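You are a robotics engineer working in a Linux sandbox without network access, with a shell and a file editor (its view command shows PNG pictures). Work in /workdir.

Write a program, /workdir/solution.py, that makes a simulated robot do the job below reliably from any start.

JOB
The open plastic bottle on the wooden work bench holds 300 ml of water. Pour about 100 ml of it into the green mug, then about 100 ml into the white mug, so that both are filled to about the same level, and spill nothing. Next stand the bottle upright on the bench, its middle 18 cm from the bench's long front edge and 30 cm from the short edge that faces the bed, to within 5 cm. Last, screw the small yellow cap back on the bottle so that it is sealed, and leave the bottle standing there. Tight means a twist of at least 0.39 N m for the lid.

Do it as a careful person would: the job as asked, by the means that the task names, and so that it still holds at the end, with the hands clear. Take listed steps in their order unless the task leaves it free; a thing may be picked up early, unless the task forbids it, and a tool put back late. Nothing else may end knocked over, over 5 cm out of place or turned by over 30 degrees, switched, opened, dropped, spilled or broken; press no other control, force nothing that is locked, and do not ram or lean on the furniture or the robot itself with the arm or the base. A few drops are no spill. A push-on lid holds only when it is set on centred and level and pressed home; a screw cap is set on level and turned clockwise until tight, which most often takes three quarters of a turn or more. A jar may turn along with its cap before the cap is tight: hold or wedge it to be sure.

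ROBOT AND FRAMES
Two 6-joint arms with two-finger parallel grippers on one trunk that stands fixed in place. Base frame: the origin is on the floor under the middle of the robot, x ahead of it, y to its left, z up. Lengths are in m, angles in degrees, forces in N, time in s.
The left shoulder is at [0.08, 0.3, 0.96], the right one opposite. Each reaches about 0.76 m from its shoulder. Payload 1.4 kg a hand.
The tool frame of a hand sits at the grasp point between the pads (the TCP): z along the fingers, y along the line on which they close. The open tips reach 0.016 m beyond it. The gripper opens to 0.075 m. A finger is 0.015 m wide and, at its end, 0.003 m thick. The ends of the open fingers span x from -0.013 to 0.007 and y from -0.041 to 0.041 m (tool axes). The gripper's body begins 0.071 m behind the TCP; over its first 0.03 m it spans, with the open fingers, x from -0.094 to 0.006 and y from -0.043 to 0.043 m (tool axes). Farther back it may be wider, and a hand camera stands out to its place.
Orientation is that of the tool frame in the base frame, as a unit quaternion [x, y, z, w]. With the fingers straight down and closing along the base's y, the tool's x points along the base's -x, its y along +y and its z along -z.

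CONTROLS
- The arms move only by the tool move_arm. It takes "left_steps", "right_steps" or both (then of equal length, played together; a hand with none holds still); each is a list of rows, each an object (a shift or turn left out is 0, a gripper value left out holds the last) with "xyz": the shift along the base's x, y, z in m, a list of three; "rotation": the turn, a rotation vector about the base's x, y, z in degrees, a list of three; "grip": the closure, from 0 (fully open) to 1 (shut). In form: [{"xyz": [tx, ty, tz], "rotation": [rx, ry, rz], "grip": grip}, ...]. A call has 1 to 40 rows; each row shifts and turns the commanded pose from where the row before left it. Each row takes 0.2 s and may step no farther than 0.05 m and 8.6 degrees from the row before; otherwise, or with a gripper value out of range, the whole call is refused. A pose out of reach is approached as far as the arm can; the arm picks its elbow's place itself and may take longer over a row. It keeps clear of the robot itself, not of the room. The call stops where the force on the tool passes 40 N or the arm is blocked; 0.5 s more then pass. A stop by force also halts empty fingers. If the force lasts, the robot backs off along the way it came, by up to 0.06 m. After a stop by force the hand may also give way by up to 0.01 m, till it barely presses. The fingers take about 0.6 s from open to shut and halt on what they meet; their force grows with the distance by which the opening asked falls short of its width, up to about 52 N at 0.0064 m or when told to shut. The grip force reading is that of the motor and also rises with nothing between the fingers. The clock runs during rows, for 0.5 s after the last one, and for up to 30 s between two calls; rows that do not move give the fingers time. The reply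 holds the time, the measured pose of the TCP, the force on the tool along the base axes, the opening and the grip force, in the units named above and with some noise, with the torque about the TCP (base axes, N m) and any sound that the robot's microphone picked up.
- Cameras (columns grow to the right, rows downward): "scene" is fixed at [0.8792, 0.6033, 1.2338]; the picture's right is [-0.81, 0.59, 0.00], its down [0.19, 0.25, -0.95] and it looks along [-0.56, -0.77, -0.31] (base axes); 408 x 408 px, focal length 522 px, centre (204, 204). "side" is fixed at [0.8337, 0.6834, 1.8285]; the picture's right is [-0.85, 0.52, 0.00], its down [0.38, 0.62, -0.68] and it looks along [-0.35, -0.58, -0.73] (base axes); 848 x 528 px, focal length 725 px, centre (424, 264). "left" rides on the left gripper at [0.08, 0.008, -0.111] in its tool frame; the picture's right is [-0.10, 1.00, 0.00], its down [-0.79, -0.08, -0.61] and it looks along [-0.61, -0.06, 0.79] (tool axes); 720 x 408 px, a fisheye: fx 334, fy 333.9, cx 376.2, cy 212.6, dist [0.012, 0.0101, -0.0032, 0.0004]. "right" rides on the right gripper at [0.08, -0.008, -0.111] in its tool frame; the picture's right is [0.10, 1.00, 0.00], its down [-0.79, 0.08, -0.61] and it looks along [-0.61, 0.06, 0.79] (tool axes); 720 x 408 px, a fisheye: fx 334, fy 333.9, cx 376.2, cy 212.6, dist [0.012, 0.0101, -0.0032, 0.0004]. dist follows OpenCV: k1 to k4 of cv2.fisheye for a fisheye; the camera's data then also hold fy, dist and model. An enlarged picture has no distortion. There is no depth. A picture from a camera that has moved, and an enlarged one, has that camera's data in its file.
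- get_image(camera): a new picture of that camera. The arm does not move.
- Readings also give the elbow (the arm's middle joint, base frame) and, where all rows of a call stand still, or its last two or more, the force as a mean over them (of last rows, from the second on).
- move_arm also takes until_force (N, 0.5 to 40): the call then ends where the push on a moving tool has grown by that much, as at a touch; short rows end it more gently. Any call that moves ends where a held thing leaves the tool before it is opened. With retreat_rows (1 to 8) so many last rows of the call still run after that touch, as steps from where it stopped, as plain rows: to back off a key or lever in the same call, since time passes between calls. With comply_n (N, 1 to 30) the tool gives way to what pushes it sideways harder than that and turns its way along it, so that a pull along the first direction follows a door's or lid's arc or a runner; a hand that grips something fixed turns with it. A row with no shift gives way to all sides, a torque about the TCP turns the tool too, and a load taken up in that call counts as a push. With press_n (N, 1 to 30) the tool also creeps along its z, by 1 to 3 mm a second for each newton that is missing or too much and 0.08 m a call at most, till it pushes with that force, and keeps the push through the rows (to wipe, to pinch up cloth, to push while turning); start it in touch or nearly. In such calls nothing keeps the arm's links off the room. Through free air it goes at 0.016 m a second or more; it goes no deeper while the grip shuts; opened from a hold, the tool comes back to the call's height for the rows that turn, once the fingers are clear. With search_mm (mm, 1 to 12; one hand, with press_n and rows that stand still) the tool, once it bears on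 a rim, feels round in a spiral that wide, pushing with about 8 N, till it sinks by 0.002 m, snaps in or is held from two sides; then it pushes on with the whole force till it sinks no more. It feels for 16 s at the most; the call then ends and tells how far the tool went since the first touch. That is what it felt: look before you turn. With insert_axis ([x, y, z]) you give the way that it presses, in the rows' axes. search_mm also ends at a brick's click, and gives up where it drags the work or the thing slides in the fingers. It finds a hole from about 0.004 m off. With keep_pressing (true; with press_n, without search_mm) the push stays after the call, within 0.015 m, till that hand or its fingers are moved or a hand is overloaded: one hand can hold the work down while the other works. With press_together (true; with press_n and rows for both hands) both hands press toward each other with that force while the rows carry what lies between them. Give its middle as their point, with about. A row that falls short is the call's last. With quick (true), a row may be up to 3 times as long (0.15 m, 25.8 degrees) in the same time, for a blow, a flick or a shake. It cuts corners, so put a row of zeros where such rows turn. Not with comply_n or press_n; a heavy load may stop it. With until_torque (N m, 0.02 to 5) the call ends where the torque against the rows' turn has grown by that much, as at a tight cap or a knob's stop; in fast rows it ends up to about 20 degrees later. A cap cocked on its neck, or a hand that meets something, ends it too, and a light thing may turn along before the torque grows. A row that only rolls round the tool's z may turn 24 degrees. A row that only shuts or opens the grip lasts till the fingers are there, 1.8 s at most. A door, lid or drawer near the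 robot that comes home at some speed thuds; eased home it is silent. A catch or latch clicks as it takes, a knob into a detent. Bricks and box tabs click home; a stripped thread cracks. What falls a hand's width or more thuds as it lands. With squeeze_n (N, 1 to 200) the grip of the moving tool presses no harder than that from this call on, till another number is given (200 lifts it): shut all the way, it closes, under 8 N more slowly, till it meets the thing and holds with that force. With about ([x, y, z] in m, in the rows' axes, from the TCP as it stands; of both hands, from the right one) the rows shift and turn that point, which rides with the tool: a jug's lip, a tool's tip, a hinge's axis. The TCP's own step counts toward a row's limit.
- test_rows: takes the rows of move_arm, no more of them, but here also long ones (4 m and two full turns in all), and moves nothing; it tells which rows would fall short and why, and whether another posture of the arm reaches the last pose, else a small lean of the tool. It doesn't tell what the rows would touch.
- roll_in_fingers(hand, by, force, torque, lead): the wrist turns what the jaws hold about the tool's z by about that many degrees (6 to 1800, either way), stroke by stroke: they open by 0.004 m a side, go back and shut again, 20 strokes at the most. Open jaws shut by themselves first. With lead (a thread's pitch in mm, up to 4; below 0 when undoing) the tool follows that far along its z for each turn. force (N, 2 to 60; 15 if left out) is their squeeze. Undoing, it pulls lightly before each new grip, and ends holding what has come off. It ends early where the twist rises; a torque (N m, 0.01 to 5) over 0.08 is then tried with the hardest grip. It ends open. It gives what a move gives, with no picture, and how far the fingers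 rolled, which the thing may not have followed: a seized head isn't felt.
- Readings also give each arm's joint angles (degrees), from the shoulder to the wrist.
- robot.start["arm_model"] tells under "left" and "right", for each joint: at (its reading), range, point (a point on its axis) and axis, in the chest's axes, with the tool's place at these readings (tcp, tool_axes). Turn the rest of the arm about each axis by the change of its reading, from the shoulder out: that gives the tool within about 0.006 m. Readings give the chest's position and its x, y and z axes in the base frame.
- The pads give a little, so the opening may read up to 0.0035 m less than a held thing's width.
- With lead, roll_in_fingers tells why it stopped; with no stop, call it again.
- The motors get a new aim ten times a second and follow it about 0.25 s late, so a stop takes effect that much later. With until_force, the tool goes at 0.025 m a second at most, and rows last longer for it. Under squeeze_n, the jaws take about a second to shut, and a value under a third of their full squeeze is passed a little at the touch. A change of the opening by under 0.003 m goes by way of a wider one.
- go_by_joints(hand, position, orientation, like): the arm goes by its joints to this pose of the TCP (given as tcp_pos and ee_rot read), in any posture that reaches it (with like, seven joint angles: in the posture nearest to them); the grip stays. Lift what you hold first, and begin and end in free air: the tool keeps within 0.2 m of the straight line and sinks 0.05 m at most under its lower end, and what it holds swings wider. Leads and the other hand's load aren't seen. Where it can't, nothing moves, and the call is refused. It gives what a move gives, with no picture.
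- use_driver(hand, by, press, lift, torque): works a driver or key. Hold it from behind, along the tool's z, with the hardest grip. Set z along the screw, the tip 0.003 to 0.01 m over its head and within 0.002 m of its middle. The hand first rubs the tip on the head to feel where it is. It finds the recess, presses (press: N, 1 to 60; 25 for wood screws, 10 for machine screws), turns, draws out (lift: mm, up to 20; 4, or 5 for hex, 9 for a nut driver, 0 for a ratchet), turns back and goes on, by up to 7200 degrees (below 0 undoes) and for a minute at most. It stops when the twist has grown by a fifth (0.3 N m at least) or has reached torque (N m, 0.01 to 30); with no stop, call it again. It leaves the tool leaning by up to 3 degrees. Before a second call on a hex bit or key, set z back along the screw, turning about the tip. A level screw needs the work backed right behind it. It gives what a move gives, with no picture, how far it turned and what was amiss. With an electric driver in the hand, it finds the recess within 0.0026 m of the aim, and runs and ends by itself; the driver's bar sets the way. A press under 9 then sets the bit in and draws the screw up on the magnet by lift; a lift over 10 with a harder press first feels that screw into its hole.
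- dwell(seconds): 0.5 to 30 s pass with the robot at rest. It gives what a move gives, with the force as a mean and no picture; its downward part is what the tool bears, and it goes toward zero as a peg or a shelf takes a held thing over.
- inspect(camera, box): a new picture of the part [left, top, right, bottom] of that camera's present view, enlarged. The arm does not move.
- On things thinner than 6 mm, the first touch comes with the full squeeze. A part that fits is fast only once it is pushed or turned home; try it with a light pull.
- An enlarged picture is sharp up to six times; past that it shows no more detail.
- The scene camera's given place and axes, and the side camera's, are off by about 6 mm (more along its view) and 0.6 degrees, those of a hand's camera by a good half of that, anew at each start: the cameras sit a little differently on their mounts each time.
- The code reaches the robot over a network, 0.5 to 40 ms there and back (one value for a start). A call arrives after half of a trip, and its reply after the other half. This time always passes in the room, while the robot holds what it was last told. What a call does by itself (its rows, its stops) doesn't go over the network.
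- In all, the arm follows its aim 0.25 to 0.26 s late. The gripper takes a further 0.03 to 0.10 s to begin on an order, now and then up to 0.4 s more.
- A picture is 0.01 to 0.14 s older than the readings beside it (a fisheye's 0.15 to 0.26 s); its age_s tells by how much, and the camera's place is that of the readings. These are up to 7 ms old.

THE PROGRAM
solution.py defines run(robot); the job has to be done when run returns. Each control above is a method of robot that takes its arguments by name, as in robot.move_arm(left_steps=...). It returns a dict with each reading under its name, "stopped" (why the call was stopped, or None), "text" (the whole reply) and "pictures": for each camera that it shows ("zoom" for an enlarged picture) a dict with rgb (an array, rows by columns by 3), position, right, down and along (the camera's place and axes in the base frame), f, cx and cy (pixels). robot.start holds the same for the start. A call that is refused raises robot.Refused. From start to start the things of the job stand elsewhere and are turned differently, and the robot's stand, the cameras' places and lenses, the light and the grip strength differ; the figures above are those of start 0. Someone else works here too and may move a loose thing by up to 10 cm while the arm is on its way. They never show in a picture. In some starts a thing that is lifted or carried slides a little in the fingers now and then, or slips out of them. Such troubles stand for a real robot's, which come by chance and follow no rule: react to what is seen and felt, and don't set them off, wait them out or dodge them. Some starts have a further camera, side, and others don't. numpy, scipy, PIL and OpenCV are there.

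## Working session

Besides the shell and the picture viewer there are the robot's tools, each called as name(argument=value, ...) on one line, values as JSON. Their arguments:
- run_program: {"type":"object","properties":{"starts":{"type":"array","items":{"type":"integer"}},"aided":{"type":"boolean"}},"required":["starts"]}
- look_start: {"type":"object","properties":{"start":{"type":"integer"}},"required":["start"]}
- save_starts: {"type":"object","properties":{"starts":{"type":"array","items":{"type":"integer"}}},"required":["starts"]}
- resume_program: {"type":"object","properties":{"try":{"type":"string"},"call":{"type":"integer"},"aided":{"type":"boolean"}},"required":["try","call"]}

Start 0 reads:
time: 0.0
left_tcp_pos: [0.398, 0.2998, 0.8844]
left_ee_rot: [0.004, 1.0, 0.003, 0.003]
left_ft_force: [0.1, 0.5, -0.4]
left_wrist_torque: [0.01, 0.01, -0.01]
left_grip_width: 0.075
left_grasp_force: 0.1
left_joint angles: [0.2, 26.7, 0.0, 93.4, 59.7, 90.4, -0.2]
left_elbow: [0.199, 0.299, 1.196]
right_tcp_pos: [0.396, -0.3029, 0.8842]
right_ee_rot: [0.0, 1.0, -0.003, -0.003]
right_ft_force: [-0.4, -0.2, 0.2]
right_wrist_torque: [-0.02, -0.01, 0.01]
right_grip_width: 0.075
right_grasp_force: 0.1
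right_joint angles: [-0.3, 26.8, 0.0, 93.4, 60.1, 90.4, -0.3]
right_elbow: [0.1991, -0.3011, 1.1961]
chest position: [0.0001, -0.0, 0.9602]
chest axes: [[1.0, 0.0, 0.0], [0.0, 1.0, 0.0], [0.0, 0.0, 1.0]]
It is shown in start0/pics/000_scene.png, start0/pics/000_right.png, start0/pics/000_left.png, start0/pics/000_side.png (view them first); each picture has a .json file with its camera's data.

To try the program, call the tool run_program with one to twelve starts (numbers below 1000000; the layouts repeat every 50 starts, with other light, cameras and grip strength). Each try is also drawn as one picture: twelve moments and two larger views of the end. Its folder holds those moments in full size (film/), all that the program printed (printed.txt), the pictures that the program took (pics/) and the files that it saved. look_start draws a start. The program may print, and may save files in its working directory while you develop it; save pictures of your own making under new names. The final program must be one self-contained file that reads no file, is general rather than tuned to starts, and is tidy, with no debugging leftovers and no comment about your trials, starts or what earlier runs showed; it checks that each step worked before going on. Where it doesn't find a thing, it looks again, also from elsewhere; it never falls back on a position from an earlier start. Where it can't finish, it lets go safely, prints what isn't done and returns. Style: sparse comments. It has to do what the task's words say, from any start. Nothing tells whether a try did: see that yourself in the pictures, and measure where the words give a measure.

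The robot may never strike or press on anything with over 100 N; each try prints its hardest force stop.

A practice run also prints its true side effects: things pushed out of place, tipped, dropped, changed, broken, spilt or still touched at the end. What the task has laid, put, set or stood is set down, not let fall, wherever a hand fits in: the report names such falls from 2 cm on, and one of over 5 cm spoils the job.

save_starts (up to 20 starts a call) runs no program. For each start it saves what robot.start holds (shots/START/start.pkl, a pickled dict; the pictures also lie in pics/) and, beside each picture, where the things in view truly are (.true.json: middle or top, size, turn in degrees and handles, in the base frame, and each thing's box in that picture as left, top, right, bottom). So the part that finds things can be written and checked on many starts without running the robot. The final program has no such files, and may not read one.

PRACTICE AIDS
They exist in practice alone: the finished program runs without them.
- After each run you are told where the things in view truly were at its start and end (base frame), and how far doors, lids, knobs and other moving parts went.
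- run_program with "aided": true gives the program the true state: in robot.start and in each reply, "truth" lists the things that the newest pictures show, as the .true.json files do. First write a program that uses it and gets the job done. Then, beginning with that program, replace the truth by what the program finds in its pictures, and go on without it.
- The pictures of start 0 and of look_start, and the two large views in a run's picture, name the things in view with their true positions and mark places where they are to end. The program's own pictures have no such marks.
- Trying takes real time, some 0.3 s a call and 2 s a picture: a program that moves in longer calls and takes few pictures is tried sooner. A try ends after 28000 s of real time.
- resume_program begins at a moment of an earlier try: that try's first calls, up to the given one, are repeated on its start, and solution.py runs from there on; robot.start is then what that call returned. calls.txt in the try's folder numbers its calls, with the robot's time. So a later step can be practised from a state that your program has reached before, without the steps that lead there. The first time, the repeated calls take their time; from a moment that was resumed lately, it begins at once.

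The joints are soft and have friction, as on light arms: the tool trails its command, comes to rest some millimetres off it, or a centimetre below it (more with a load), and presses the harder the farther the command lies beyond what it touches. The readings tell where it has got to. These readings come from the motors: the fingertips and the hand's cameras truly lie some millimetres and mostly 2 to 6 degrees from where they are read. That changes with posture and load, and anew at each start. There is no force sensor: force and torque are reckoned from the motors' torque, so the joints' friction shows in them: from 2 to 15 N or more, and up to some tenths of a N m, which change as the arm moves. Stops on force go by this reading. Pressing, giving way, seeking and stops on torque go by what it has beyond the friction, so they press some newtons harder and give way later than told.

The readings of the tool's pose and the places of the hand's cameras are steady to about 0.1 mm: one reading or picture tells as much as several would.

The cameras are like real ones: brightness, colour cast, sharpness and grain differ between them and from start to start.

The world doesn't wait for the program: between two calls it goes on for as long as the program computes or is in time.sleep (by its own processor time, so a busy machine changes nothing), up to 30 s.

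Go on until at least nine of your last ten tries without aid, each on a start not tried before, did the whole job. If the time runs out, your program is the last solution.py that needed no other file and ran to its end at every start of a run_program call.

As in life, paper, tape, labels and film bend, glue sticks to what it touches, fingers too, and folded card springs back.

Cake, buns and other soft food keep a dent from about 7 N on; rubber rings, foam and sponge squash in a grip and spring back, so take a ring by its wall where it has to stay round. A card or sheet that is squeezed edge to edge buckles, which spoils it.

```bash
cd /workdir; ls -laR . | head -50; for f in start0/pics/*.json; do echo $f; cat $f; echo; done; nproc; free -g; python3 -V; pip list 2>/dev/null
```

```text
.:
total 16
drwxr-xr-x  4 agent agent 4096 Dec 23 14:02 .
drwxr-xr-x 22 root  root  4096 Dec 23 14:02 ..
drwxr-xr-x  2 agent agent 4096 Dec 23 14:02 pics
drwxr-xr-x  3 agent agent 4096 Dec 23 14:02 start0

./pics:
total 8
drwxr-xr-x 2 agent agent 4096 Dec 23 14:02 .
drwxr-xr-x 4 agent agent 4096 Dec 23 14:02 ..

./start0:
total 12
drwxr-xr-x 3 agent agent 4096 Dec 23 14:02 .
drwxr-xr-x 4 agent agent 4096 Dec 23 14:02 ..
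drwxr-xr-x 2 agent agent 4096 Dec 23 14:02 pics

./start0/pics:
total 1416
drwxr-xr-x 2 agent agent   4096 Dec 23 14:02 .
drwxr-xr-x 3 agent agent   4096 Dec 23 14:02 ..
-rw-r--r-- 1 agent agent    271 Jan  1  1970 000_left.json
-rw-r--r-- 1 agent agent 322894 Jan  1  1970 000_left.png
-rw-r--r-- 1 agent agent    274 Jan  1  1970 000_right.json
-rw-r--r-- 1 agent agent 328742 Jan  1  1970 000_right.png
-rw-r--r-- 1 agent agent    197 Jan  1  1970 000_scene.json
-rw-r--r-- 1 agent agent 213773 Jan  1  1970 000_scene.png
-rw-r--r-- 1 agent agent    196 Jan  1  1970 000_side.json
-rw-r--r-- 1 agent agent 550616 Jan  1  1970 000_side.png
start0/pics/000_left.json
{"position": [0.3166, 0.3077, 0.995], "right": [0.1052, 0.9944, 0.007], "down": [0.783, -0.0872, 0.6158], "along": [0.6131, -0.0593, -0.7878], "f": 334.0, "cx": 376.2, "cy": 212.6, "fy": 333.9, "dist": [0.012, 0.0101, -0.0032, 0.0004], "model": "fisheye", "age_s": 0.202}
start0/pics/000_right.json
{"position": [0.3164, -0.3098, 0.9951], "right": [-0.0967, 0.9953, -0.0063], "down": [0.7895, 0.0805, 0.6084], "along": [0.606, 0.0539, -0.7936], "f": 334.0, "cx": 376.2, "cy": 212.6, "fy": 333.9, "dist": [0.012, 0.0101, -0.0032, 0.0004], "model": "fisheye", "age_s": 0.232}
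start0/pics/000_scene.json
{"position": [0.8792, 0.6033, 1.2338], "right": [-0.8058, 0.5921, 0.0], "down": [0.1852, 0.252, -0.9498], "along": [-0.5624, -0.7654, -0.3127], "f": 522.5, "cx": 204.0, "cy": 204.0, "age_s": 0.025}
start0/pics/000_side.json
{"position": [0.8337, 0.6834, 1.8285], "right": [-0.8546, 0.5192, 0.0], "down": [0.379, 0.6238, -0.6835], "along": [-0.3549, -0.5842, -0.7299], "f": 725.3, "cx": 424.0, "cy": 264.0, "age_s": 0.02}
2
               total        used        free      shared  buff/cache   available
Mem:               3           0           3           0           0           3
Swap:              0           0           0
Python 3.13.15
```

View /workdir/start0/pics/000_scene.png

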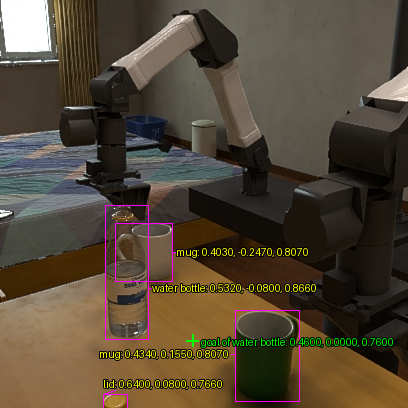

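View /workdir/start0/pics/000_side.png

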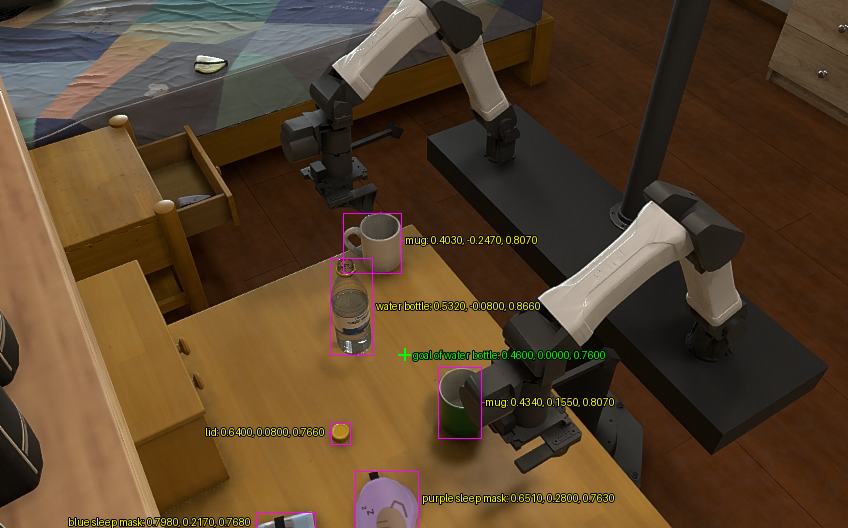

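View /workdir/start0/pics/000_left.png

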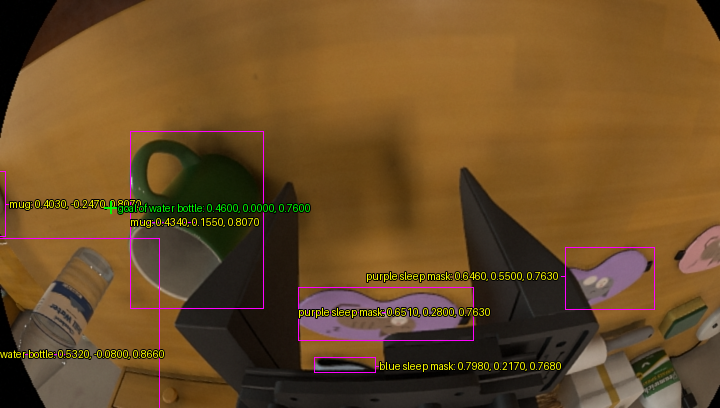

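View /workdir/start0/pics/000_right.png

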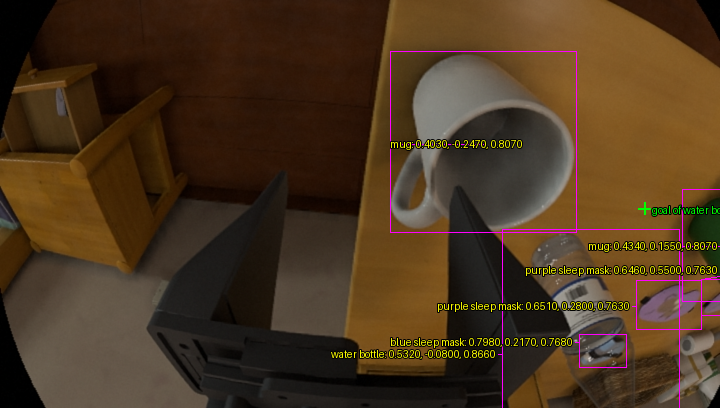

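save_starts(starts=[0,1,2,3,4,5,6,7,8,9,10,11,12,13,14,15,16,17,18,19])

```text
shots/0: start.pkl, pics/000_scene.true.json, pics/000_right.true.json, pics/000_left.true.json, pics/000_side.true.json
shots/1: start.pkl, pics/000_scene.true.json, pics/000_right.true.json, pics/000_left.true.json, pics/000_side.true.json
shots/2: start.pkl, pics/000_scene.true.json, pics/000_right.true.json, pics/000_left.true.json, pics/000_side.true.json
shots/3: start.pkl, pics/000_scene.true.json, pics/000_right.true.json, pics/000_left.true.json, pics/000_side.true.json
shots/4: start.pkl, pics/000_scene.true.json, pics/000_right.true.json, pics/000_left.true.json, pics/000_side.true.json
shots/5: start.pkl, pics/000_scene.true.json, pics/000_right.true.json, pics/000_left.true.json, pics/000_side.true.json
shots/6: start.pkl, pics/000_scene.true.json, pics/000_right.true.json, pics/000_left.true.json, pics/000_side.true.json
shots/7: start.pkl, pics/000_scene.true.json, pics/000_right.true.json, pics/000_left.true.json, pics/000_side.true.json
shots/8: start.pkl, pics/000_scene.true.json, pics/000_right.true.json, pics/000_left.true.json, pics/000_side.true.json
shots/9: start.pkl, pics/000_scene.true.json, pics/000_right.true.json, pics/000_left.true.json, pics/000_side.true.json
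shots/10: start.pkl, pics/000_scene.true.json, pics/000_right.true.json, pics/000_left.true.json, pics/000_side.true.json
shots/11: start.pkl, pics/000_scene.true.json, pics/000_right.true.json, pics/000_left.true.json, pics/000_side.true.json
shots/12: start.pkl, pics/000_scene.true.json, pics/000_right.true.json, pics/000_left.true.json, pics/000_side.true.json
shots/13: start.pkl, pics/000_scene.true.json, pics/000_right.true.json, pics/000_left.true.json, pics/000_side.true.json
shots/14: start.pkl, pics/000_scene.true.json, pics/000_right.true.json, pics/000_left.true.json, pics/000_side.true.json
shots/15: start.pkl, pics/000_scene.true.json, pics/000_right.true.json, pics/000_left.true.json, pics/000_side.true.json
shots/16: start.pkl, pics/000_scene.true.json, pics/000_right.true.json, pics/000_left.true.json, pics/000_side.true.json
shots/17: start.pkl, pics/000_scene.true.json, pics/000_right.true.json, pics/000_left.true.json, pics/000_side.true.json
shots/18: start.pkl, pics/000_scene.true.json, pics/000_right.true.json, pics/000_left.true.json, pics/000_side.true.json
shots/19: start.pkl, pics/000_scene.true.json, pics/000_right.true.json, pics/000_left.true.json, pics/000_side.true.json
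```

```bash
cd /workdir; ls -R shots | head -40; python3 -c "
import numpy, scipy, cv2, PIL; print(numpy.__version__, scipy.__version__, cv2.__version__, PIL.__version__)
import importlib
for m in ['matplotlib','sklearn','torch','skimage','mujoco','numba','jax']:
    try: importlib.import_module(m); print(m,'ok')
    except Exception as e: print(m,'no')
"; which gcc g++ cc
```

```text
shots:
0
1
10
11
12
13
14
15
16
17
18
19
2
3
4
5
6
7
8
9

shots/0:
pics
start.pkl

shots/0/pics:
000_left.json
000_left.png
000_left.true.json
000_right.json
000_right.png
000_right.true.json
000_scene.json
000_scene.png
000_scene.true.json
000_side.json
000_side.png
000_side.true.json

2.3.5 1.16.1 4.12.0 12.3.0
matplotlib no
sklearn no
torch no
skimage no
mujoco ok
numba no
jax nowhich: no gcc in (/usr/local/sbin:/usr/local/bin:/usr/sbin:/usr/bin:/sbin:/bin)
which: no g++ in (/usr/local/sbin:/usr/local/bin:/usr/sbin:/usr/bin:/sbin:/bin)
which: no cc in (/usr/local/sbin:/usr/local/bin:/usr/sbin:/usr/bin:/sbin:/bin)
```

```bash
cd /workdir; python3 -c "
import pickle,json
s=pickle.load(open('shots/0/start.pkl','rb'))
for k,v in s.items():
    if k=='pictures':
        for c,p in v.items(): print(c,{a:(b if a!='rgb' else b.shape) for a,b in p.items()})
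    else: print(k,':',v)
"; cat shots/0/pics/000_side.true.json; echo; cat shots/0/pics/000_left.true.json; echo;  cat shots/0/pics/000_right.true.json
```

```text
stopped : None
text : time: 0.0
left_tcp_pos: [0.398, 0.2998, 0.8844]
left_ee_rot: [0.004, 1.0, 0.003, 0.003]
left_ft_force: [0.1, 0.5, -0.4]
left_wrist_torque: [0.01, 0.01, -0.01]
left_grip_width: 0.075
left_grasp_force: 0.1
left_joint angles: [0.2, 26.7, 0.0, 93.4, 59.7, 90.4, -0.2]
left_elbow: [0.199, 0.299, 1.196]
right_tcp_pos: [0.396, -0.3029, 0.8842]
right_ee_rot: [0.0, 1.0, -0.003, -0.003]
right_ft_force: [-0.4, -0.2, 0.2]
right_wrist_torque: [-0.02, -0.01, 0.01]
right_grip_width: 0.075
right_grasp_force: 0.1
right_joint angles: [-0.3, 26.8, 0.0, 93.4, 60.1, 90.4, -0.3]
right_elbow: [0.1991, -0.3011, 1.1961]
chest position: [0.0001, -0.0, 0.9602]
chest axes: [[1.0, 0.0, 0.0], [0.0, 1.0, 0.0], [0.0, 0.0, 1.0]]
time : 0.0
left_tcp_pos : [0.398, 0.2998, 0.8844]
left_ee_rot : [0.004, 1.0, 0.003, 0.003]
left_ft_force : [0.1, 0.5, -0.4]
left_wrist_torque : [0.01, 0.01, -0.01]
left_grip_width : 0.075
left_grasp_force : 0.1
left_joint angles : [0.2, 26.7, 0.0, 93.4, 59.7, 90.4, -0.2]
left_elbow : [0.199, 0.299, 1.196]
right_tcp_pos : [0.396, -0.3029, 0.8842]
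right_ee_rot : [0.0, 1.0, -0.003, -0.003]
right_ft_force : [-0.4, -0.2, 0.2]
right_wrist_torque : [-0.02, -0.01, 0.01]
right_grip_width : 0.075
right_grasp_force : 0.1
right_joint angles : [-0.3, 26.8, 0.0, 93.4, 60.1, 90.4, -0.3]
right_elbow : [0.1991, -0.3011, 1.1961]
chest position : [0.0001, -0.0, 0.9602]
chest axes : [[1.0, 0.0, 0.0], [0.0, 1.0, 0.0], [0.0, 0.0, 1.0]]
scene {'position': array([0.8792, 0.6033, 1.2338]), 'right': array([-0.8058,  0.5921,  0.    ]), 'down': array([ 0.1852,  0.252 , -0.9498]), 'along': array([-0.5624, -0.7654, -0.3127]), 'f': 522.5, 'cx': 204.0, 'cy': 204.0, 'age_s': 0.025, 'rgb': (408, 408, 3)}
right {'position': array([ 0.3164, -0.3098,  0.9951]), 'right': array([-0.0967,  0.9953, -0.0063]), 'down': array([0.7895, 0.0805, 0.6084]), 'along': array([ 0.606 ,  0.0539, -0.7936]), 'f': 334.0, 'cx': 376.2, 'cy': 212.6, 'fy': 333.9, 'dist': array([ 0.012 ,  0.0101, -0.0032,  0.0004]), 'model': 'fisheye', 'age_s': 0.232, 'rgb': (408, 720, 3)}
left {'position': array([0.3166, 0.3077, 0.995 ]), 'right': array([0.1052, 0.9944, 0.007 ]), 'down': array([ 0.783 , -0.0872,  0.6158]), 'along': array([ 0.6131, -0.0593, -0.7878]), 'f': 334.0, 'cx': 376.2, 'cy': 212.6, 'fy': 333.9, 'dist': array([ 0.012 ,  0.0101, -0.0032,  0.0004]), 'model': 'fisheye', 'age_s': 0.202, 'rgb': (408, 720, 3)}
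side {'position': array([0.8337, 0.6834, 1.8285]), 'right': array([-0.8546,  0.5192,  0.    ]), 'down': array([ 0.379 ,  0.6238, -0.6835]), 'along': array([-0.3549, -0.5842, -0.7299]), 'f': 725.3, 'cx': 424.0, 'cy': 264.0, 'age_s': 0.02, 'rgb': (528, 848, 3)}
arm_model : {'left': {'at': [0.25, 26.71, 0.0, 93.36, 59.67, 90.4, -0.17], 'range': [[-148.0, 173.0], [-88.0, 118.0], [0.0, 0.0], [2.0, 175.0], [-88.0, 88.0], [2.0, 178.0], [-118.0, 118.0]], 'point': [[0.06, 0.3, -0.0409], [0.08, 0.2999, 0.0], [0.08, 0.2999, 0.0], [0.1987, 0.2994, 0.2358], [0.4407, 0.2983, 0.165], [0.4806, 0.2982, 0.0912], [0.4412, 0.2986, 0.0557]], 'axis': [[0.0, 0.0, -1.0], [0.0043, 1.0, 0.0], [0.0, 0.0, 0.0], [0.0043, 1.0, 0.0], [0.0043, 1.0, 0.0], [1.0, -0.0043, 0.0046], [-0.0046, -0.007, 1.0]], 'slides': [False, False, False, False, False, False, False], 'tcp': [0.3978, 0.2998, -0.0755], 'tool_axes': [[-1.0, 0.0073, -0.0045], [0.0073, 1.0, 0.007], [0.0046, 0.007, -1.0]]}, 'right': {'at': [-0.31, 26.81, 0.0, 93.38, 60.09, 90.36, -0.29], 'range': [[-148.0, 173.0], [-88.0, 118.0], [0.0, 0.0], [2.0, 175.0], [-88.0, 88.0], [2.0, 178.0], [-118.0, 118.0]], 'point': [[0.06, -0.3, -0.0409], [0.08, -0.3001, 0.0], [0.08, -0.3001, 0.0], [0.1991, -0.3007, 0.2356], [0.441, -0.3021, 0.1643], [0.4802, -0.3023, 0.0901], [0.4405, -0.3023, 0.055]], 'axis': [[0.0, 0.0, 1.0], [0.0055, 1.0, 0.0], [0.0, 0.0, 0.0], [0.0055, 1.0, 0.0], [0.0055, 1.0, 0.0], [-1.0, 0.0055, 0.0047], [-0.0048, -0.0063, -1.0]], 'slides': [False, False, False, False, False, False, False], 'tcp': [0.3959, -0.3031, -0.0758], 'tool_axes': [[-1.0, 0.0004, 0.0048], [0.0004, 1.0, -0.0063], [-0.0048, -0.0063, -1.0]]}}
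{"time_s": 0.0, "things": [{"name": "water bottle", "centre": [0.532, -0.08, 0.866], "size": [0.064, 0.064, 0.213], "yaw": -166.0, "tilt": 0, "foot_top_z": [0.76, 0.973], "box": [330, 258, 372, 355]}, {"name": "mug", "centre": [0.434, 0.155, 0.807], "size": [0.116, 0.078, 0.095], "yaw": -171.0, "tilt": 0, "foot_top_z": [0.76, 0.855], "handles": [[0.381, 0.147, 0.815]], "box": [438, 367, 481, 438]}, {"name": "mug", "centre": [0.403, -0.247, 0.807], "size": [0.116, 0.078, 0.095], "yaw": -35.0, "tilt": 0, "foot_top_z": [0.76, 0.855], "handles": [[0.447, -0.278, 0.815]], "box": [343, 213, 401, 273]}, {"name": "front of the bench", "top": [0.41, 0.45, 0.76], "size": [1.4, 0.24], "yaw": -90.0}, {"name": "purple sleep mask", "centre": [0.651, 0.28, 0.763], "corners": [[0.681, 0.391, 0.761], [0.667, 0.394, 0.761], [0.62, 0.169, 0.761], [0.634, 0.166, 0.761]], "top_z": 0.766, "own_corners": [[0.619, 0.355, 0.763], [0.591, 0.224, 0.763], [0.678, 0.208, 0.763], [0.705, 0.335, 0.763]], "lies_open": 0.91, "box": [355, 471, 418, 528]}, {"name": "lid", "centre": [0.64, 0.08, 0.766], "size": [0.032, 0.032, 0.013], "yaw": -90.0, "tilt": 0, "foot_top_z": [0.76, 0.773], "box": [331, 423, 350, 444]}, {"name": "purple sleep mask", "centre": [0.646, 0.55, 0.763], "corners": [[0.669, 0.438, 0.761], [0.636, 0.665, 0.761], [0.622, 0.663, 0.761], [0.654, 0.435, 0.761]], "top_z": 0.766, "own_corners": [[0.59, 0.61, 0.763], [0.609, 0.478, 0.763], [0.696, 0.491, 0.763], [0.678, 0.62, 0.763]], "lies_open": 0.91}, {"name": "blue sleep mask", "centre": [0.798, 0.217, 0.768], "corners": [[0.845, 0.227, 0.763], [0.806, 0.274, 0.77], [0.738, 0.183, 0.77], [0.818, 0.161, 0.77]], "top_z": 0.78, "own_corners": [[0.847, 0.219, 0.763], [0.847, 0.219, 0.768], [0.762, 0.24, 0.768], [0.762, 0.241, 0.763]], "lies_open":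 0.46, "box": [257, 512, 315, 528]}]}
{"time_s": 0.0, "things": [{"name": "water bottle", "centre": [0.532, -0.08, 0.866], "size": [0.064, 0.064, 0.213], "yaw": -166.0, "tilt": 0, "foot_top_z": [0.76, 0.973], "box": [-12, 238, 159, 476]}, {"name": "mug", "centre": [0.434, 0.155, 0.807], "size": [0.116, 0.078, 0.095], "yaw": -171.0, "tilt": 0, "foot_top_z": [0.76, 0.855], "handles": [[0.381, 0.147, 0.815]], "box": [130, 131, 263, 308]}, {"name": "mug", "centre": [0.403, -0.247, 0.807], "size": [0.116, 0.078, 0.095], "yaw": -35.0, "tilt": 0, "foot_top_z": [0.76, 0.855], "handles": [[0.447, -0.278, 0.815]], "box": [-12, 171, 5, 236]}, {"name": "front of the bench", "top": [0.41, 0.45, 0.76], "size": [1.4, 0.24], "yaw": -90.0}, {"name": "purple sleep mask", "centre": [0.651, 0.28, 0.763], "corners": [[0.681, 0.391, 0.761], [0.667, 0.394, 0.761], [0.62, 0.169, 0.761], [0.634, 0.166, 0.761]], "top_z": 0.766, "own_corners": [[0.619, 0.355, 0.763], [0.591, 0.224, 0.763], [0.678, 0.208, 0.763], [0.705, 0.335, 0.763]], "lies_open": 0.91, "box": [298, 287, 473, 340]}, {"name": "lid", "centre": [0.64, 0.08, 0.766], "size": [0.032, 0.032, 0.013], "yaw": -90.0, "tilt": 0, "foot_top_z": [0.76, 0.773]}, {"name": "purple sleep mask", "centre": [0.646, 0.55, 0.763], "corners": [[0.669, 0.438, 0.761], [0.636, 0.665, 0.761], [0.622, 0.663, 0.761], [0.654, 0.435, 0.761]], "top_z": 0.766, "own_corners": [[0.59, 0.61, 0.763], [0.609, 0.478, 0.763], [0.696, 0.491, 0.763], [0.678, 0.62, 0.763]], "lies_open": 0.91, "box": [565, 247, 654, 309]}, {"name": "blue sleep mask", "centre": [0.798, 0.217, 0.768], "corners": [[0.845, 0.227, 0.763], [0.806, 0.274, 0.77], [0.738, 0.183, 0.77], [0.818, 0.161, 0.77]], "top_z": 0.78, "own_corners": [[0.847, 0.219, 0.763], [0.847, 0.219, 0.768], [0.762, 0.24, 0.768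], [0.762, 0.241, 0.763]], "lies_open": 0.46, "box": [314, 357, 375, 372]}]}
{"time_s": 0.0, "things": [{"name": "water bottle", "centre": [0.532, -0.08, 0.866], "size": [0.064, 0.064, 0.213], "yaw": -166.0, "tilt": 0, "foot_top_z": [0.76, 0.973], "box": [502, 229, 679, 474]}, {"name": "mug", "centre": [0.434, 0.155, 0.807], "size": [0.116, 0.078, 0.095], "yaw": -171.0, "tilt": 0, "foot_top_z": [0.76, 0.855], "handles": [[0.381, 0.147, 0.815]], "box": [682, 189, 765, 301]}, {"name": "mug", "centre": [0.403, -0.247, 0.807], "size": [0.116, 0.078, 0.095], "yaw": -35.0, "tilt": 0, "foot_top_z": [0.76, 0.855], "handles": [[0.447, -0.278, 0.815]], "box": [390, 51, 576, 232]}, {"name": "front of the bench", "top": [0.41, 0.45, 0.76], "size": [1.4, 0.24], "yaw": -90.0}, {"name": "purple sleep mask", "centre": [0.651, 0.28, 0.763], "corners": [[0.681, 0.391, 0.761], [0.667, 0.394, 0.761], [0.62, 0.169, 0.761], [0.634, 0.166, 0.761]], "top_z": 0.766, "own_corners": [[0.619, 0.355, 0.763], [0.591, 0.224, 0.763], [0.678, 0.208, 0.763], [0.705, 0.335, 0.763]], "lies_open": 0.91, "box": [636, 280, 701, 329]}, {"name": "lid", "centre": [0.64, 0.08, 0.766], "size": [0.032, 0.032, 0.013], "yaw": -90.0, "tilt": 0, "foot_top_z": [0.76, 0.773]}, {"name": "purple sleep mask", "centre": [0.646, 0.55, 0.763], "corners": [[0.669, 0.438, 0.761], [0.636, 0.665, 0.761], [0.622, 0.663, 0.761], [0.654, 0.435, 0.761]], "top_z": 0.766, "own_corners": [[0.59, 0.61, 0.763], [0.609, 0.478, 0.763], [0.696, 0.491, 0.763], [0.678, 0.62, 0.763]], "lies_open": 0.91, "box": [701, 279, 754, 315]}, {"name": "blue sleep mask", "centre": [0.798, 0.217, 0.768], "corners": [[0.845, 0.227, 0.763], [0.806, 0.274, 0.77], [0.738, 0.183, 0.77], [0.818, 0.161, 0.77]], "top_z": 0.78, "own_corners": [[0.847, 0.219, 0.763],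 [0.847, 0.219, 0.768], [0.762, 0.24, 0.768], [0.762, 0.241, 0.763]], "lies_open": 0.46, "box": [579, 334, 626, 367]}]}
```

save_starts(starts=[20,21,22,23,24,25,26,27,28,29,30,31,32,33,34,35,36,37,38,39])

```text
shots/20: start.pkl, pics/000_scene.true.json, pics/000_right.true.json, pics/000_left.true.json, pics/000_side.true.json
shots/21: start.pkl, pics/000_scene.true.json, pics/000_right.true.json, pics/000_left.true.json, pics/000_side.true.json
shots/22: start.pkl, pics/000_scene.true.json, pics/000_right.true.json, pics/000_left.true.json, pics/000_side.true.json
shots/23: start.pkl, pics/000_scene.true.json, pics/000_right.true.json, pics/000_left.true.json, pics/000_side.true.json
shots/24: start.pkl, pics/000_scene.true.json, pics/000_right.true.json, pics/000_left.true.json, pics/000_side.true.json
shots/25: start.pkl, pics/000_scene.true.json, pics/000_right.true.json, pics/000_left.true.json, pics/000_side.true.json
shots/26: start.pkl, pics/000_scene.true.json, pics/000_right.true.json, pics/000_left.true.json, pics/000_side.true.json
shots/27: start.pkl, pics/000_scene.true.json, pics/000_right.true.json, pics/000_left.true.json, pics/000_side.true.json
shots/28: start.pkl, pics/000_scene.true.json, pics/000_right.true.json, pics/000_left.true.json, pics/000_side.true.json
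shots/29: start.pkl, pics/000_scene.true.json, pics/000_right.true.json, pics/000_left.true.json, pics/000_side.true.json
shots/30: start.pkl, pics/000_scene.true.json, pics/000_right.true.json, pics/000_left.true.json, pics/000_side.true.json
shots/31: start.pkl, pics/000_scene.true.json, pics/000_right.true.json, pics/000_left.true.json, pics/000_side.true.json
shots/32: start.pkl, pics/000_scene.true.json, pics/000_right.true.json, pics/000_left.true.json, pics/000_side.true.json
shots/33: start.pkl, pics/000_scene.true.json, pics/000_right.true.json, pics/000_left.true.json, pics/000_side.true.json
shots/34: start.pkl, pics/000_scene.true.json, pics/000_right.true.json, pics/000_left.true.json, pics/000_side.true.json
shots/35: start.pkl, pics/000_scene.true.json, pics/000_right.true.json, pics/000_left.true.json, pics/000_side.true.json
shots/36: start.pkl, pics/000_scene.true.json, pics/000_right.true.json, pics/000_left.true.json, pics/000_side.true.json
shots/37: start.pkl, pics/000_scene.true.json, pics/000_right.true.json, pics/000_left.true.json, pics/000_side.true.json
shots/38: start.pkl, pics/000_scene.true.json, pics/000_right.true.json, pics/000_left.true.json, pics/000_side.true.json
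shots/39: start.pkl, pics/000_scene.true.json, pics/000_right.true.json, pics/000_left.true.json, pics/000_side.true.json
```

save_starts(starts=[40,41,42,43,44,45,46,47,48,49,50,51,52,53,54,100,101,102,150,151])

```text
shots/40: start.pkl, pics/000_scene.true.json, pics/000_right.true.json, pics/000_left.true.json, pics/000_side.true.json
shots/41: start.pkl, pics/000_scene.true.json, pics/000_right.true.json, pics/000_left.true.json, pics/000_side.true.json
shots/42: start.pkl, pics/000_scene.true.json, pics/000_right.true.json, pics/000_left.true.json, pics/000_side.true.json
shots/43: start.pkl, pics/000_scene.true.json, pics/000_right.true.json, pics/000_left.true.json, pics/000_side.true.json
shots/44: start.pkl, pics/000_scene.true.json, pics/000_right.true.json, pics/000_left.true.json, pics/000_side.true.json
shots/45: start.pkl, pics/000_scene.true.json, pics/000_right.true.json, pics/000_left.true.json, pics/000_side.true.json
shots/46: start.pkl, pics/000_scene.true.json, pics/000_right.true.json, pics/000_left.true.json, pics/000_side.true.json
shots/47: start.pkl, pics/000_scene.true.json, pics/000_right.true.json, pics/000_left.true.json, pics/000_side.true.json
shots/48: start.pkl, pics/000_scene.true.json, pics/000_right.true.json, pics/000_left.true.json, pics/000_side.true.json
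shots/49: start.pkl, pics/000_scene.true.json, pics/000_right.true.json, pics/000_left.true.json, pics/000_side.true.json
shots/50: start.pkl, pics/000_scene.true.json, pics/000_right.true.json, pics/000_left.true.json, pics/000_side.true.json
shots/51: start.pkl, pics/000_scene.true.json, pics/000_right.true.json, pics/000_left.true.json, pics/000_side.true.json
shots/52: start.pkl, pics/000_scene.true.json, pics/000_right.true.json, pics/000_left.true.json, pics/000_side.true.json
shots/53: start.pkl, pics/000_scene.true.json, pics/000_right.true.json, pics/000_left.true.json, pics/000_side.true.json
shots/54: start.pkl, pics/000_scene.true.json, pics/000_right.true.json, pics/000_left.true.json, pics/000_side.true.json
shots/100: start.pkl, pics/000_scene.true.json, pics/000_right.true.json, pics/000_left.true.json, pics/000_side.true.json
shots/101: start.pkl, pics/000_scene.true.json, pics/000_right.true.json, pics/000_left.true.json, pics/000_side.true.json
shots/102: start.pkl, pics/000_scene.true.json, pics/000_right.true.json, pics/000_left.true.json, pics/000_side.true.json
shots/150: start.pkl, pics/000_scene.true.json, pics/000_right.true.json, pics/000_left.true.json, pics/000_side.true.json
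shots/151: start.pkl, pics/000_scene.true.json, pics/000_right.true.json, pics/000_left.true.json, pics/000_side.true.json
```

```bash
cd /workdir; cat > lay.py <<'E'
import pickle,json,glob,os,numpy as np
for i in sorted(int(x) for x in os.listdir('shots')):
    s=pickle.load(open(f'shots/{i}/start.pkl','rb'))
    t=json.load(open(f'shots/{i}/pics/000_scene.true.json'))['things']
    o=f'{i:3d} '+('S' if 'side' in s['pictures'] else '-')
    for x in t:
        n=x['name']
        if n=='water bottle': o+=f" B{x['centre']}{x['size'][0::2]}"
        elif n=='mug': o+=f" M{x['centre'][:2]}{x['size'][1:]}y{x['yaw']:.0f}"
        elif n=='lid': o+=f" L{x['centre']}t{x['tilt']}"
        elif 'bench' in n: o+=f" T{x['top']}{x['yaw']}"
    print(o.replace(', ',','))
E
python3 lay.py
```

```text
  0 S B[0.532,-0.08,0.866][0.064,0.213] M[0.434,0.155][0.078,0.095]y-171 M[0.403,-0.247][0.078,0.095]y-35 T[0.41,0.45,0.76]-90.0 L[0.64,0.08,0.766]t0
  1 S B[0.532,-0.145,0.866][0.064,0.213] M[0.347,0.26][0.078,0.095]y139 M[0.414,-0.229][0.078,0.095]y-94 T[0.41,0.4,0.76]-90.0 L[0.64,0.03,0.766]t0
  2 S B[0.489,0.07,0.866][0.064,0.213] M[0.438,0.198][0.078,0.095]y93 M[0.427,-0.051][0.078,0.095]y-172 T[0.36,0.5,0.76]-90.0 L[0.59,0.13,0.766]t0
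  3 S B[0.53,-0.094,0.866][0.064,0.213] M[0.442,0.212][0.078,0.095]y-139 M[0.585,-0.218][0.078,0.095]y-91 T[0.46,0.45,0.76]-90.0 L[0.69,0.08,0.766]t0
  4 S B[0.513,-0.121,0.866][0.064,0.213] M[0.369,0.251][0.078,0.095]y-124 M[0.464,-0.272][0.078,0.095]y-114 T[0.41,0.4,0.76]-90.0 L[0.64,0.03,0.766]t0
  5 S B[0.472,-0.076,0.866][0.064,0.213] M[0.369,0.236][0.078,0.095]y-88 M[0.439,-0.195][0.078,0.095]y-103 T[0.41,0.45,0.76]-90.0 L[0.64,0.08,0.766]t0Traceback (most recent call last):
  File "/workdir/lay.py", line 11, in <module>
    elif 'bench' in n: o+=f" T{x['top']}{x['yaw']}"
                               ~^^^^^^^
KeyError: 'top'
```

```bash
cd /workdir; sed -i "s/elif 'bench' in n:/elif n=='front of the bench':/" lay.py; python3 lay.py | sed 's/\[0.064,0.213\]//; s/\[0.078,0.095\]//g'; python3 - <<'E'
import json,glob,collections,pickle,os
c=collections.Counter()
for f in glob.glob('shots/*/pics/000_scene.true.json'):
    for x in json.load(open(f))['things']: c[x['name']]+=1
print(c)
for i in sorted(int(x) for x in os.listdir('shots'))[::4]:
    s=pickle.load(open(f'shots/{i}/start.pkl','rb'))
    print(i,[(c,p['position'].tolist(),p['along'].round(2).tolist(),p['f'],p['cx'],p['cy']) for c,p in s['pictures'].items() if c!='left'], s['chest position'])
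E
```

```text
  0 S B[0.532,-0.08,0.866] M[0.434,0.155]y-171 M[0.403,-0.247]y-35 T[0.41,0.45,0.76]-90.0 L[0.64,0.08,0.766]t0
  1 S B[0.532,-0.145,0.866] M[0.347,0.26]y139 M[0.414,-0.229]y-94 T[0.41,0.4,0.76]-90.0 L[0.64,0.03,0.766]t0
  2 S B[0.489,0.07,0.866] M[0.438,0.198]y93 M[0.427,-0.051]y-172 T[0.36,0.5,0.76]-90.0 L[0.59,0.13,0.766]t0
  3 S B[0.53,-0.094,0.866] M[0.442,0.212]y-139 M[0.585,-0.218]y-91 T[0.46,0.45,0.76]-90.0 L[0.69,0.08,0.766]t0
  4 S B[0.513,-0.121,0.866] M[0.369,0.251]y-124 M[0.464,-0.272]y-114 T[0.41,0.4,0.76]-90.0 L[0.64,0.03,0.766]t0
  5 S B[0.472,-0.076,0.866] M[0.369,0.236]y-88 M[0.439,-0.195]y-103 T[0.41,0.45,0.76]-90.0 L[0.64,0.08,0.766]t0
  6 S B[0.562,-0.09,0.866] M[0.544,0.26]y-158 M[0.545,-0.225]y74 T[0.46,0.45,0.76]-90.0 L[0.69,0.08,0.766]t0
  7 S B[0.503,0.07,0.866] M[0.409,0.211]y154 M[0.438,-0.195]y-110 T[0.41,0.45,0.76]-90.0 L[0.64,0.08,0.766]t0
  8 S B[0.545,-0.129,0.866] M[0.463,0.228]y103 M[0.464,-0.271]y-109 T[0.46,0.4,0.76]-90.0 L[0.69,0.03,0.766]t0
  9 S B[0.542,0.039,0.866] M[0.408,0.185]y-59 M[0.535,-0.225]y33 T[0.46,0.4,0.76]-90.0 L[0.69,0.03,0.766]t0
 10 S B[0.563,0.071,0.866] M[0.477,0.252]y98 M[0.571,-0.222]y59 T[0.46,0.4,0.76]-90.0 L[0.69,0.03,0.766]t0
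 11 S B[0.445,-0.005,0.866] M[0.392,0.168]y-54 M[0.395,-0.25]y-124 T[0.41,0.35,0.76]-90.0 L[0.64,-0.02,0.766]t0
 12 S B[0.502,-0.132,0.866] M[0.431,0.291]y-179 M[0.423,-0.26]y-136 T[0.41,0.4,0.76]-90.0 L[0.64,0.03,0.766]t0
 13 S B[0.575,0.11,0.866] M[0.443,0.111]y-139 M[0.51,-0.178]y140 T[0.46,0.45,0.76]-90.0 L[0.69,0.08,0.766]t0
 14 S B[0.527,0.017,0.866] M[0.406,0.09]y-101 M[0.459,-0.245]y99 T[0.41,0.4,0.76]-90.0 L[0.64,0.03,0.766]t0
 15 S B[0.579,-0.061,0.866] M[0.522,0.127]y-52 M[0.522,-0.183]y75 T[0.46,0.45,0.76]-90.0 L[0.69,0.08,0.766]t0
 16 S B[0.462,0.057,0.866] M[0.483,0.246]y80 M[0.448,-0.198]y-118 T[0.36,0.4,0.76]-90.0 L[0.59,0.03,0.766]t0
 17 S B[0.491,0.089,0.866] M[0.353,0.172]y-124 M[0.482,-0.235]y137 T[0.41,0.45,0.76]-90.0 L[0.64,0.08,0.766]t0
 18 S B[0.444,0.077,0.866] M[0.411,0.238]y-67 M[0.406,-0.183]y-94 T[0.36,0.45,0.76]-90.0 L[0.59,0.08,0.766]t0
 19 S B[0.515,0.14,0.866] M[0.494,0.339]y-50 M[0.486,-0.18]y86 T[0.46,0.5,0.76]-90.0 L[0.69,0.13,0.766]t0
 20 S B[0.532,-0.074,0.866] M[0.454,0.083]y-114 M[0.471,-0.221]y138 T[0.41,0.4,0.76]-90.0 L[0.64,0.03,0.766]t0
 21 S B[0.514,0.063,0.866] M[0.539,0.281]y39 M[0.474,-0.23]y116 T[0.51,0.45,0.76]-90.0 L[0.74,0.08,0.766]t0
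 22 S B[0.517,0.036,0.866] M[0.351,0.222]y-120 M[0.541,-0.163]y-44 T[0.41,0.4,0.76]-90.0 L[0.64,0.03,0.766]t0
 23 S B[0.536,-0.122,0.866] M[0.447,0.224]y110 M[0.449,-0.319]y162 T[0.41,0.35,0.76]-90.0 L[0.64,-0.02,0.766]t0
 24 S B[0.523,0.121,0.866] M[0.443,0.281]y30 M[0.449,-0.146]y-97 T[0.41,0.5,0.76]-90.0 L[0.64,0.13,0.766]t0
 25 S B[0.579,-0.064,0.866] M[0.505,0.277]y160 M[0.465,-0.184]y108 T[0.46,0.45,0.76]-90.0 L[0.69,0.08,0.766]t0
 26 S B[0.468,0.083,0.866] M[0.369,0.174]y87 M[0.399,-0.161]y-112 T[0.36,0.45,0.76]-90.0 L[0.59,0.08,0.766]t0
 27 S B[0.535,-0.083,0.866] M[0.356,0.266]y116 M[0.54,-0.263]y-14 T[0.41,0.4,0.76]-90.0 L[0.64,0.03,0.766]t0
 28 S B[0.496,0.074,0.866] M[0.527,0.247]y87 M[0.57,-0.111]y-82 T[0.46,0.45,0.76]-90.0 L[0.69,0.08,0.766]t0
 29 S B[0.556,-0.117,0.866] M[0.519,0.096]y-9 M[0.551,-0.273]y-36 T[0.46,0.4,0.76]-90.0 L[0.69,0.03,0.766]t0
 30 S B[0.542,-0.155,0.866] M[0.531,0.071]y-144 M[0.418,-0.219]y-103 T[0.46,0.4,0.76]-90.0 L[0.69,0.03,0.766]t0
 31 S B[0.52,-0.052,0.866] M[0.376,0.184]y12 M[0.482,-0.262]y-41 T[0.41,0.35,0.76]-90.0 L[0.64,-0.02,0.766]t0
 32 S B[0.478,0.064,0.866] M[0.331,0.161]y115 M[0.395,-0.143]y52 T[0.36,0.45,0.76]-90.0 L[0.59,0.08,0.766]t0
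 33 S B[0.53,0.117,0.866] M[0.467,0.237]y83 M[0.453,-0.213]y-88 T[0.41,0.45,0.76]-90.0 L[0.64,0.08,0.766]t0
 34 S B[0.497,-0.085,0.866] M[0.349,0.254]y150 M[0.376,-0.16]y22 T[0.41,0.45,0.76]-90.0 L[0.64,0.08,0.766]t0
 35 S B[0.577,0.097,0.866] M[0.55,0.29]y-133 M[0.589,-0.153]y-24 T[0.46,0.45,0.76]-90.0 L[0.69,0.08,0.766]t0
 36 S B[0.529,-0.055,0.866] M[0.381,0.254]y150 M[0.507,-0.241]y143 T[0.41,0.45,0.76]-90.0 L[0.64,0.08,0.766]t0
 37 S B[0.476,0.053,0.866] M[0.28,0.106]y-113 M[0.369,-0.2]y68 T[0.36,0.4,0.76]-90.0 L[0.59,0.03,0.766]t0
 38 S B[0.475,0.105,0.866] M[0.501,0.242]y25 M[0.447,-0.128]y113 T[0.41,0.45,0.76]-90.0 L[0.64,0.08,0.766]t0
 39 S B[0.485,0.096,0.866] M[0.453,0.264]y-41 M[0.424,-0.055]y14 T[0.36,0.5,0.76]-90.0 L[0.59,0.13,0.766]t0
 40 S B[0.526,-0.029,0.866] M[0.429,0.278]y46 M[0.561,-0.158]y-130 T[0.46,0.5,0.76]-90.0 L[0.69,0.13,0.766]t0
 41 S B[0.502,-0.081,0.866] M[0.489,0.137]y71 M[0.434,-0.227]y-143 T[0.41,0.45,0.76]-90.0 L[0.64,0.08,0.766]t0
 42 S B[0.587,-0.048,0.866] M[0.486,0.137]y10 M[0.572,-0.186]y-104 T[0.46,0.45,0.76]-90.0 L[0.69,0.08,0.766]t0
 43 S B[0.493,-0.101,0.866] M[0.402,0.183]y108 M[0.439,-0.216]y-137 T[0.41,0.45,0.76]-90.0 L[0.64,0.08,0.766]t0
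 44 S B[0.511,0.029,0.866] M[0.46,0.262]y-151 M[0.583,-0.254]y-42 T[0.46,0.4,0.76]-90.0 L[0.69,0.03,0.766]t0
 45 S B[0.446,-0.12,0.866] M[0.467,0.086]y103 M[0.365,-0.253]y-90 T[0.36,0.4,0.76]-90.0 L[0.59,0.03,0.766]t0
 46 S B[0.524,0.07,0.866] M[0.416,0.151]y-83 M[0.395,-0.198]y103 T[0.41,0.4,0.76]-90.0 L[0.64,0.03,0.766]t0
 47 S B[0.494,0.098,0.866] M[0.478,0.303]y63 M[0.402,-0.213]y126 T[0.41,0.45,0.76]-90.0 L[0.64,0.08,0.766]t0
 48 S B[0.474,0.17,0.866] M[0.476,0.306]y75 M[0.411,-0.158]y84 T[0.41,0.5,0.76]-90.0 L[0.64,0.13,0.766]t0
 49 S B[0.51,-0.112,0.866] M[0.446,0.232]y178 M[0.471,-0.274]y13 T[0.41,0.4,0.76]-90.0 L[0.64,0.03,0.766]t0
 50 S B[0.532,-0.08,0.866] M[0.434,0.155]y-171 M[0.403,-0.247]y-35 T[0.41,0.45,0.76]-90.0 L[0.64,0.08,0.766]t0
 51 S B[0.532,-0.145,0.866] M[0.347,0.26]y139 M[0.414,-0.229]y-94 T[0.41,0.4,0.76]-90.0 L[0.64,0.03,0.766]t0
 52 S B[0.489,0.07,0.866] M[0.438,0.198]y93 M[0.427,-0.051]y-172 T[0.36,0.5,0.76]-90.0 L[0.59,0.13,0.766]t0
 53 S B[0.53,-0.094,0.866] M[0.442,0.212]y-139 M[0.585,-0.218]y-91 T[0.46,0.45,0.76]-90.0 L[0.69,0.08,0.766]t0
 54 S B[0.513,-0.121,0.866] M[0.369,0.251]y-124 M[0.464,-0.272]y-114 T[0.41,0.4,0.76]-90.0 L[0.64,0.03,0.766]t0
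100 S B[0.532,-0.08,0.866] M[0.434,0.155]y-171 M[0.403,-0.247]y-35 T[0.41,0.45,0.76]-90.0
101 S B[0.532,-0.145,0.866] M[0.347,0.26]y139 M[0.414,-0.229]y-94 T[0.41,0.4,0.76]-90.0 L[0.64,0.03,0.766]t0
102 S B[0.489,0.07,0.866] M[0.438,0.198]y93 M[0.427,-0.051]y-172 T[0.36,0.5,0.76]-90.0 L[0.59,0.13,0.766]t0
150 S B[0.532,-0.08,0.866] M[0.434,0.155]y-171 M[0.403,-0.247]y-35 T[0.41,0.45,0.76]-90.0 L[0.64,0.08,0.766]t0
151 S B[0.532,-0.145,0.866] M[0.347,0.26]y139 M[0.414,-0.229]y-94 T[0.41,0.4,0.76]-90.0 L[0.64,0.03,0.766]t0
Counter({'mug': 120, 'purple sleep mask': 120, 'water bottle': 60, 'front of the bench': 60, 'lid': 59, 'blue sleep mask': 39, 'right bench drawer': 10, 'lint roller': 3})
0 [('scene', [0.8792, 0.6033, 1.2338], [-0.56, -0.77, -0.31], 522.5, 204.0, 204.0), ('right', [0.3164, -0.3098, 0.9951], [0.61, 0.05, -0.79], 334.0, 376.2, 212.6), ('side', [0.8337, 0.6834, 1.8285], [-0.35, -0.58, -0.73], 725.3, 424.0, 264.0)] [0.0001, -0.0, 0.9602]
4 [('scene', [0.1676, 1.163, 1.2395], [0.17, -0.96, -0.22], 560.5, 204.0, 204.0), ('right', [0.3169, -0.3098, 0.9948], [0.61, 0.06, -0.79], 334.0, 376.2, 212.6), ('side', [0.3841, 0.6655, 1.5541], [-0.06, -0.73, -0.69], 580.4, 424.0, 264.0)] [0.0001, -0.0, 0.9599]
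8 [('scene', [1.0026, 0.5669, 1.1925], [-0.71, -0.66, -0.25], 509.3, 204.0, 204.0), ('right', [0.3163, -0.3082, 0.9953], [0.61, 0.06, -0.79], 334.0, 376.2, 212.6), ('side', [0.9259, -0.3239, 1.6146], [-0.59, 0.36, -0.73], 602.2, 424.0, 264.0)] [0.0, -0.0, 0.96]
12 [('scene', [-0.1393, -0.6246, 1.1651], [0.7, 0.67, -0.24], 526.7, 204.0, 204.0), ('right', [0.3175, -0.3089, 0.995], [0.61, 0.07, -0.79], 334.0, 376.2, 212.6), ('side', [0.8355, -0.3001, 1.6965], [-0.45, 0.36, -0.82], 632.9, 424.0, 264.0)] [0.0, -0.0001, 0.96]
16 [('scene', [-0.0958, -0.9955, 1.307], [0.43, 0.85, -0.3], 560.5, 204.0, 204.0), ('right', [0.3176, -0.3083, 0.9946], [0.61, 0.06, -0.79], 334.0, 376.2, 212.6), ('side', [0.8572, -0.3355, 1.5464], [-0.54, 0.45, -0.71], 572.8, 424.0, 264.0)] [0.0001, 0.0, 0.96]
20 [('scene', [0.9628, -0.5694, 1.1493], [-0.7, 0.68, -0.21], 491.8, 204.0, 204.0), ('right', [0.3151, -0.3087, 0.996], [0.6, 0.06, -0.8], 334.0, 376.2, 212.6), ('side', [0.6591, 0.4191, 1.6508], [-0.33, -0.5, -0.8], 725.3, 424.0, 264.0)] [0.0, 0.0, 0.96]
24 [('scene', [0.0228, 0.0054, 1.4838], [0.49, 0.04, -0.87], 205.0, 204.0, 204.0), ('right', [0.3176, -0.3083, 0.9954], [0.62, 0.06, -0.78], 334.0, 376.2, 212.6), ('side', [0.798, -0.3119, 1.6396], [-0.43, 0.47, -0.77], 592.3, 424.0, 264.0)] [-0.0001, -0.0, 0.9599]
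28 [('scene', [0.7261, 0.724, 1.2025], [-0.32, -0.9, -0.3], 478.1, 204.0, 204.0), ('right', [0.3174, -0.31, 0.995], [0.61, 0.05, -0.79], 334.0, 376.2, 212.6), ('side', [0.4925, -0.5112, 1.6149], [-0.04, 0.67, -0.74], 625.5, 424.0, 264.0)] [-0.0, -0.0001, 0.96]
32 [('scene', [0.9085, -0.426, 1.3302], [-0.65, 0.61, -0.45], 500.8, 204.0, 204.0), ('right', [0.3181, -0.3096, 0.9943], [0.61, 0.07, -0.79], 334.0, 376.2, 212.6), ('side', [0.804, 0.2027, 1.6033], [-0.56, -0.24, -0.8], 595.5, 424.0, 264.0)] [-0.0001, -0.0001, 0.9601]
36 [('scene', [0.808, -1.4774, 1.4152], [-0.23, 0.93, -0.27], 560.5, 204.0, 204.0), ('right', [0.3165, -0.3088, 0.9932], [0.61, 0.07, -0.79], 334.0, 376.2, 212.6), ('side', [0.9409, -0.1549, 1.6325], [-0.64, 0.18, -0.75], 586.1, 424.0, 264.0)] [-0.0, 0.0, 0.9601]
40 [('scene', [0.8979, -0.5783, 1.3055], [-0.5, 0.75, -0.43], 455.7, 204.0, 204.0), ('right', [0.3164, -0.3074, 0.9946], [0.61, 0.07, -0.79], 334.0, 376.2, 212.6), ('side', [-0.1494, 1.1951, 1.8824], [0.39, -0.71, -0.58], 725.3, 424.0, 264.0)] [-0.0001, -0.0, 0.9599]
44 [('scene', [0.8299, -0.7215, 1.2772], [-0.38, 0.83, -0.4], 449.1, 204.0, 204.0), ('right', [0.3165, -0.3073, 0.9942], [0.61, 0.07, -0.79], 334.0, 376.2, 212.6), ('side', [0.7754, -1.1436, 2.0932], [-0.18, 0.7, -0.69], 725.3, 424.0, 264.0)] [-0.0001, 0.0001, 0.96]
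48 [('scene', [0.9151, -0.973, 1.3376], [-0.39, 0.87, -0.29], 560.5, 204.0, 204.0), ('right', [0.3168, -0.3074, 0.9955], [0.62, 0.06, -0.79], 334.0, 376.2, 212.6), ('side', [0.4344, -0.1814, 1.8023], [-0.01, 0.31, -0.95], 576.0, 424.0, 264.0)] [-0.0001, -0.0002, 0.96]
52 [('scene', [0.0198, -0.0066, 1.4812], [0.46, -0.05, -0.89], 203.6, 204.0, 204.0), ('right', [0.317, -0.3071, 0.9944], [0.61, 0.07, -0.79], 334.0, 376.2, 212.6), ('side', [0.9005, -0.2417, 1.526], [-0.63, 0.41, -0.66], 716.7, 424.0, 264.0)] [-0.0, -0.0001, 0.9599]
101 [('scene', [0.6674, 1.0722, 1.4791], [-0.22, -0.88, -0.42], 560.5, 204.0, 204.0), ('right', [0.3156, -0.308, 0.9959], [0.6, 0.06, -0.8], 334.0, 376.2, 212.6), ('side', [0.1464, 0.5499, 1.6221], [0.27, -0.6, -0.76], 516.4, 424.0, 264.0)] [-0.0001, 0.0, 0.9602]
```

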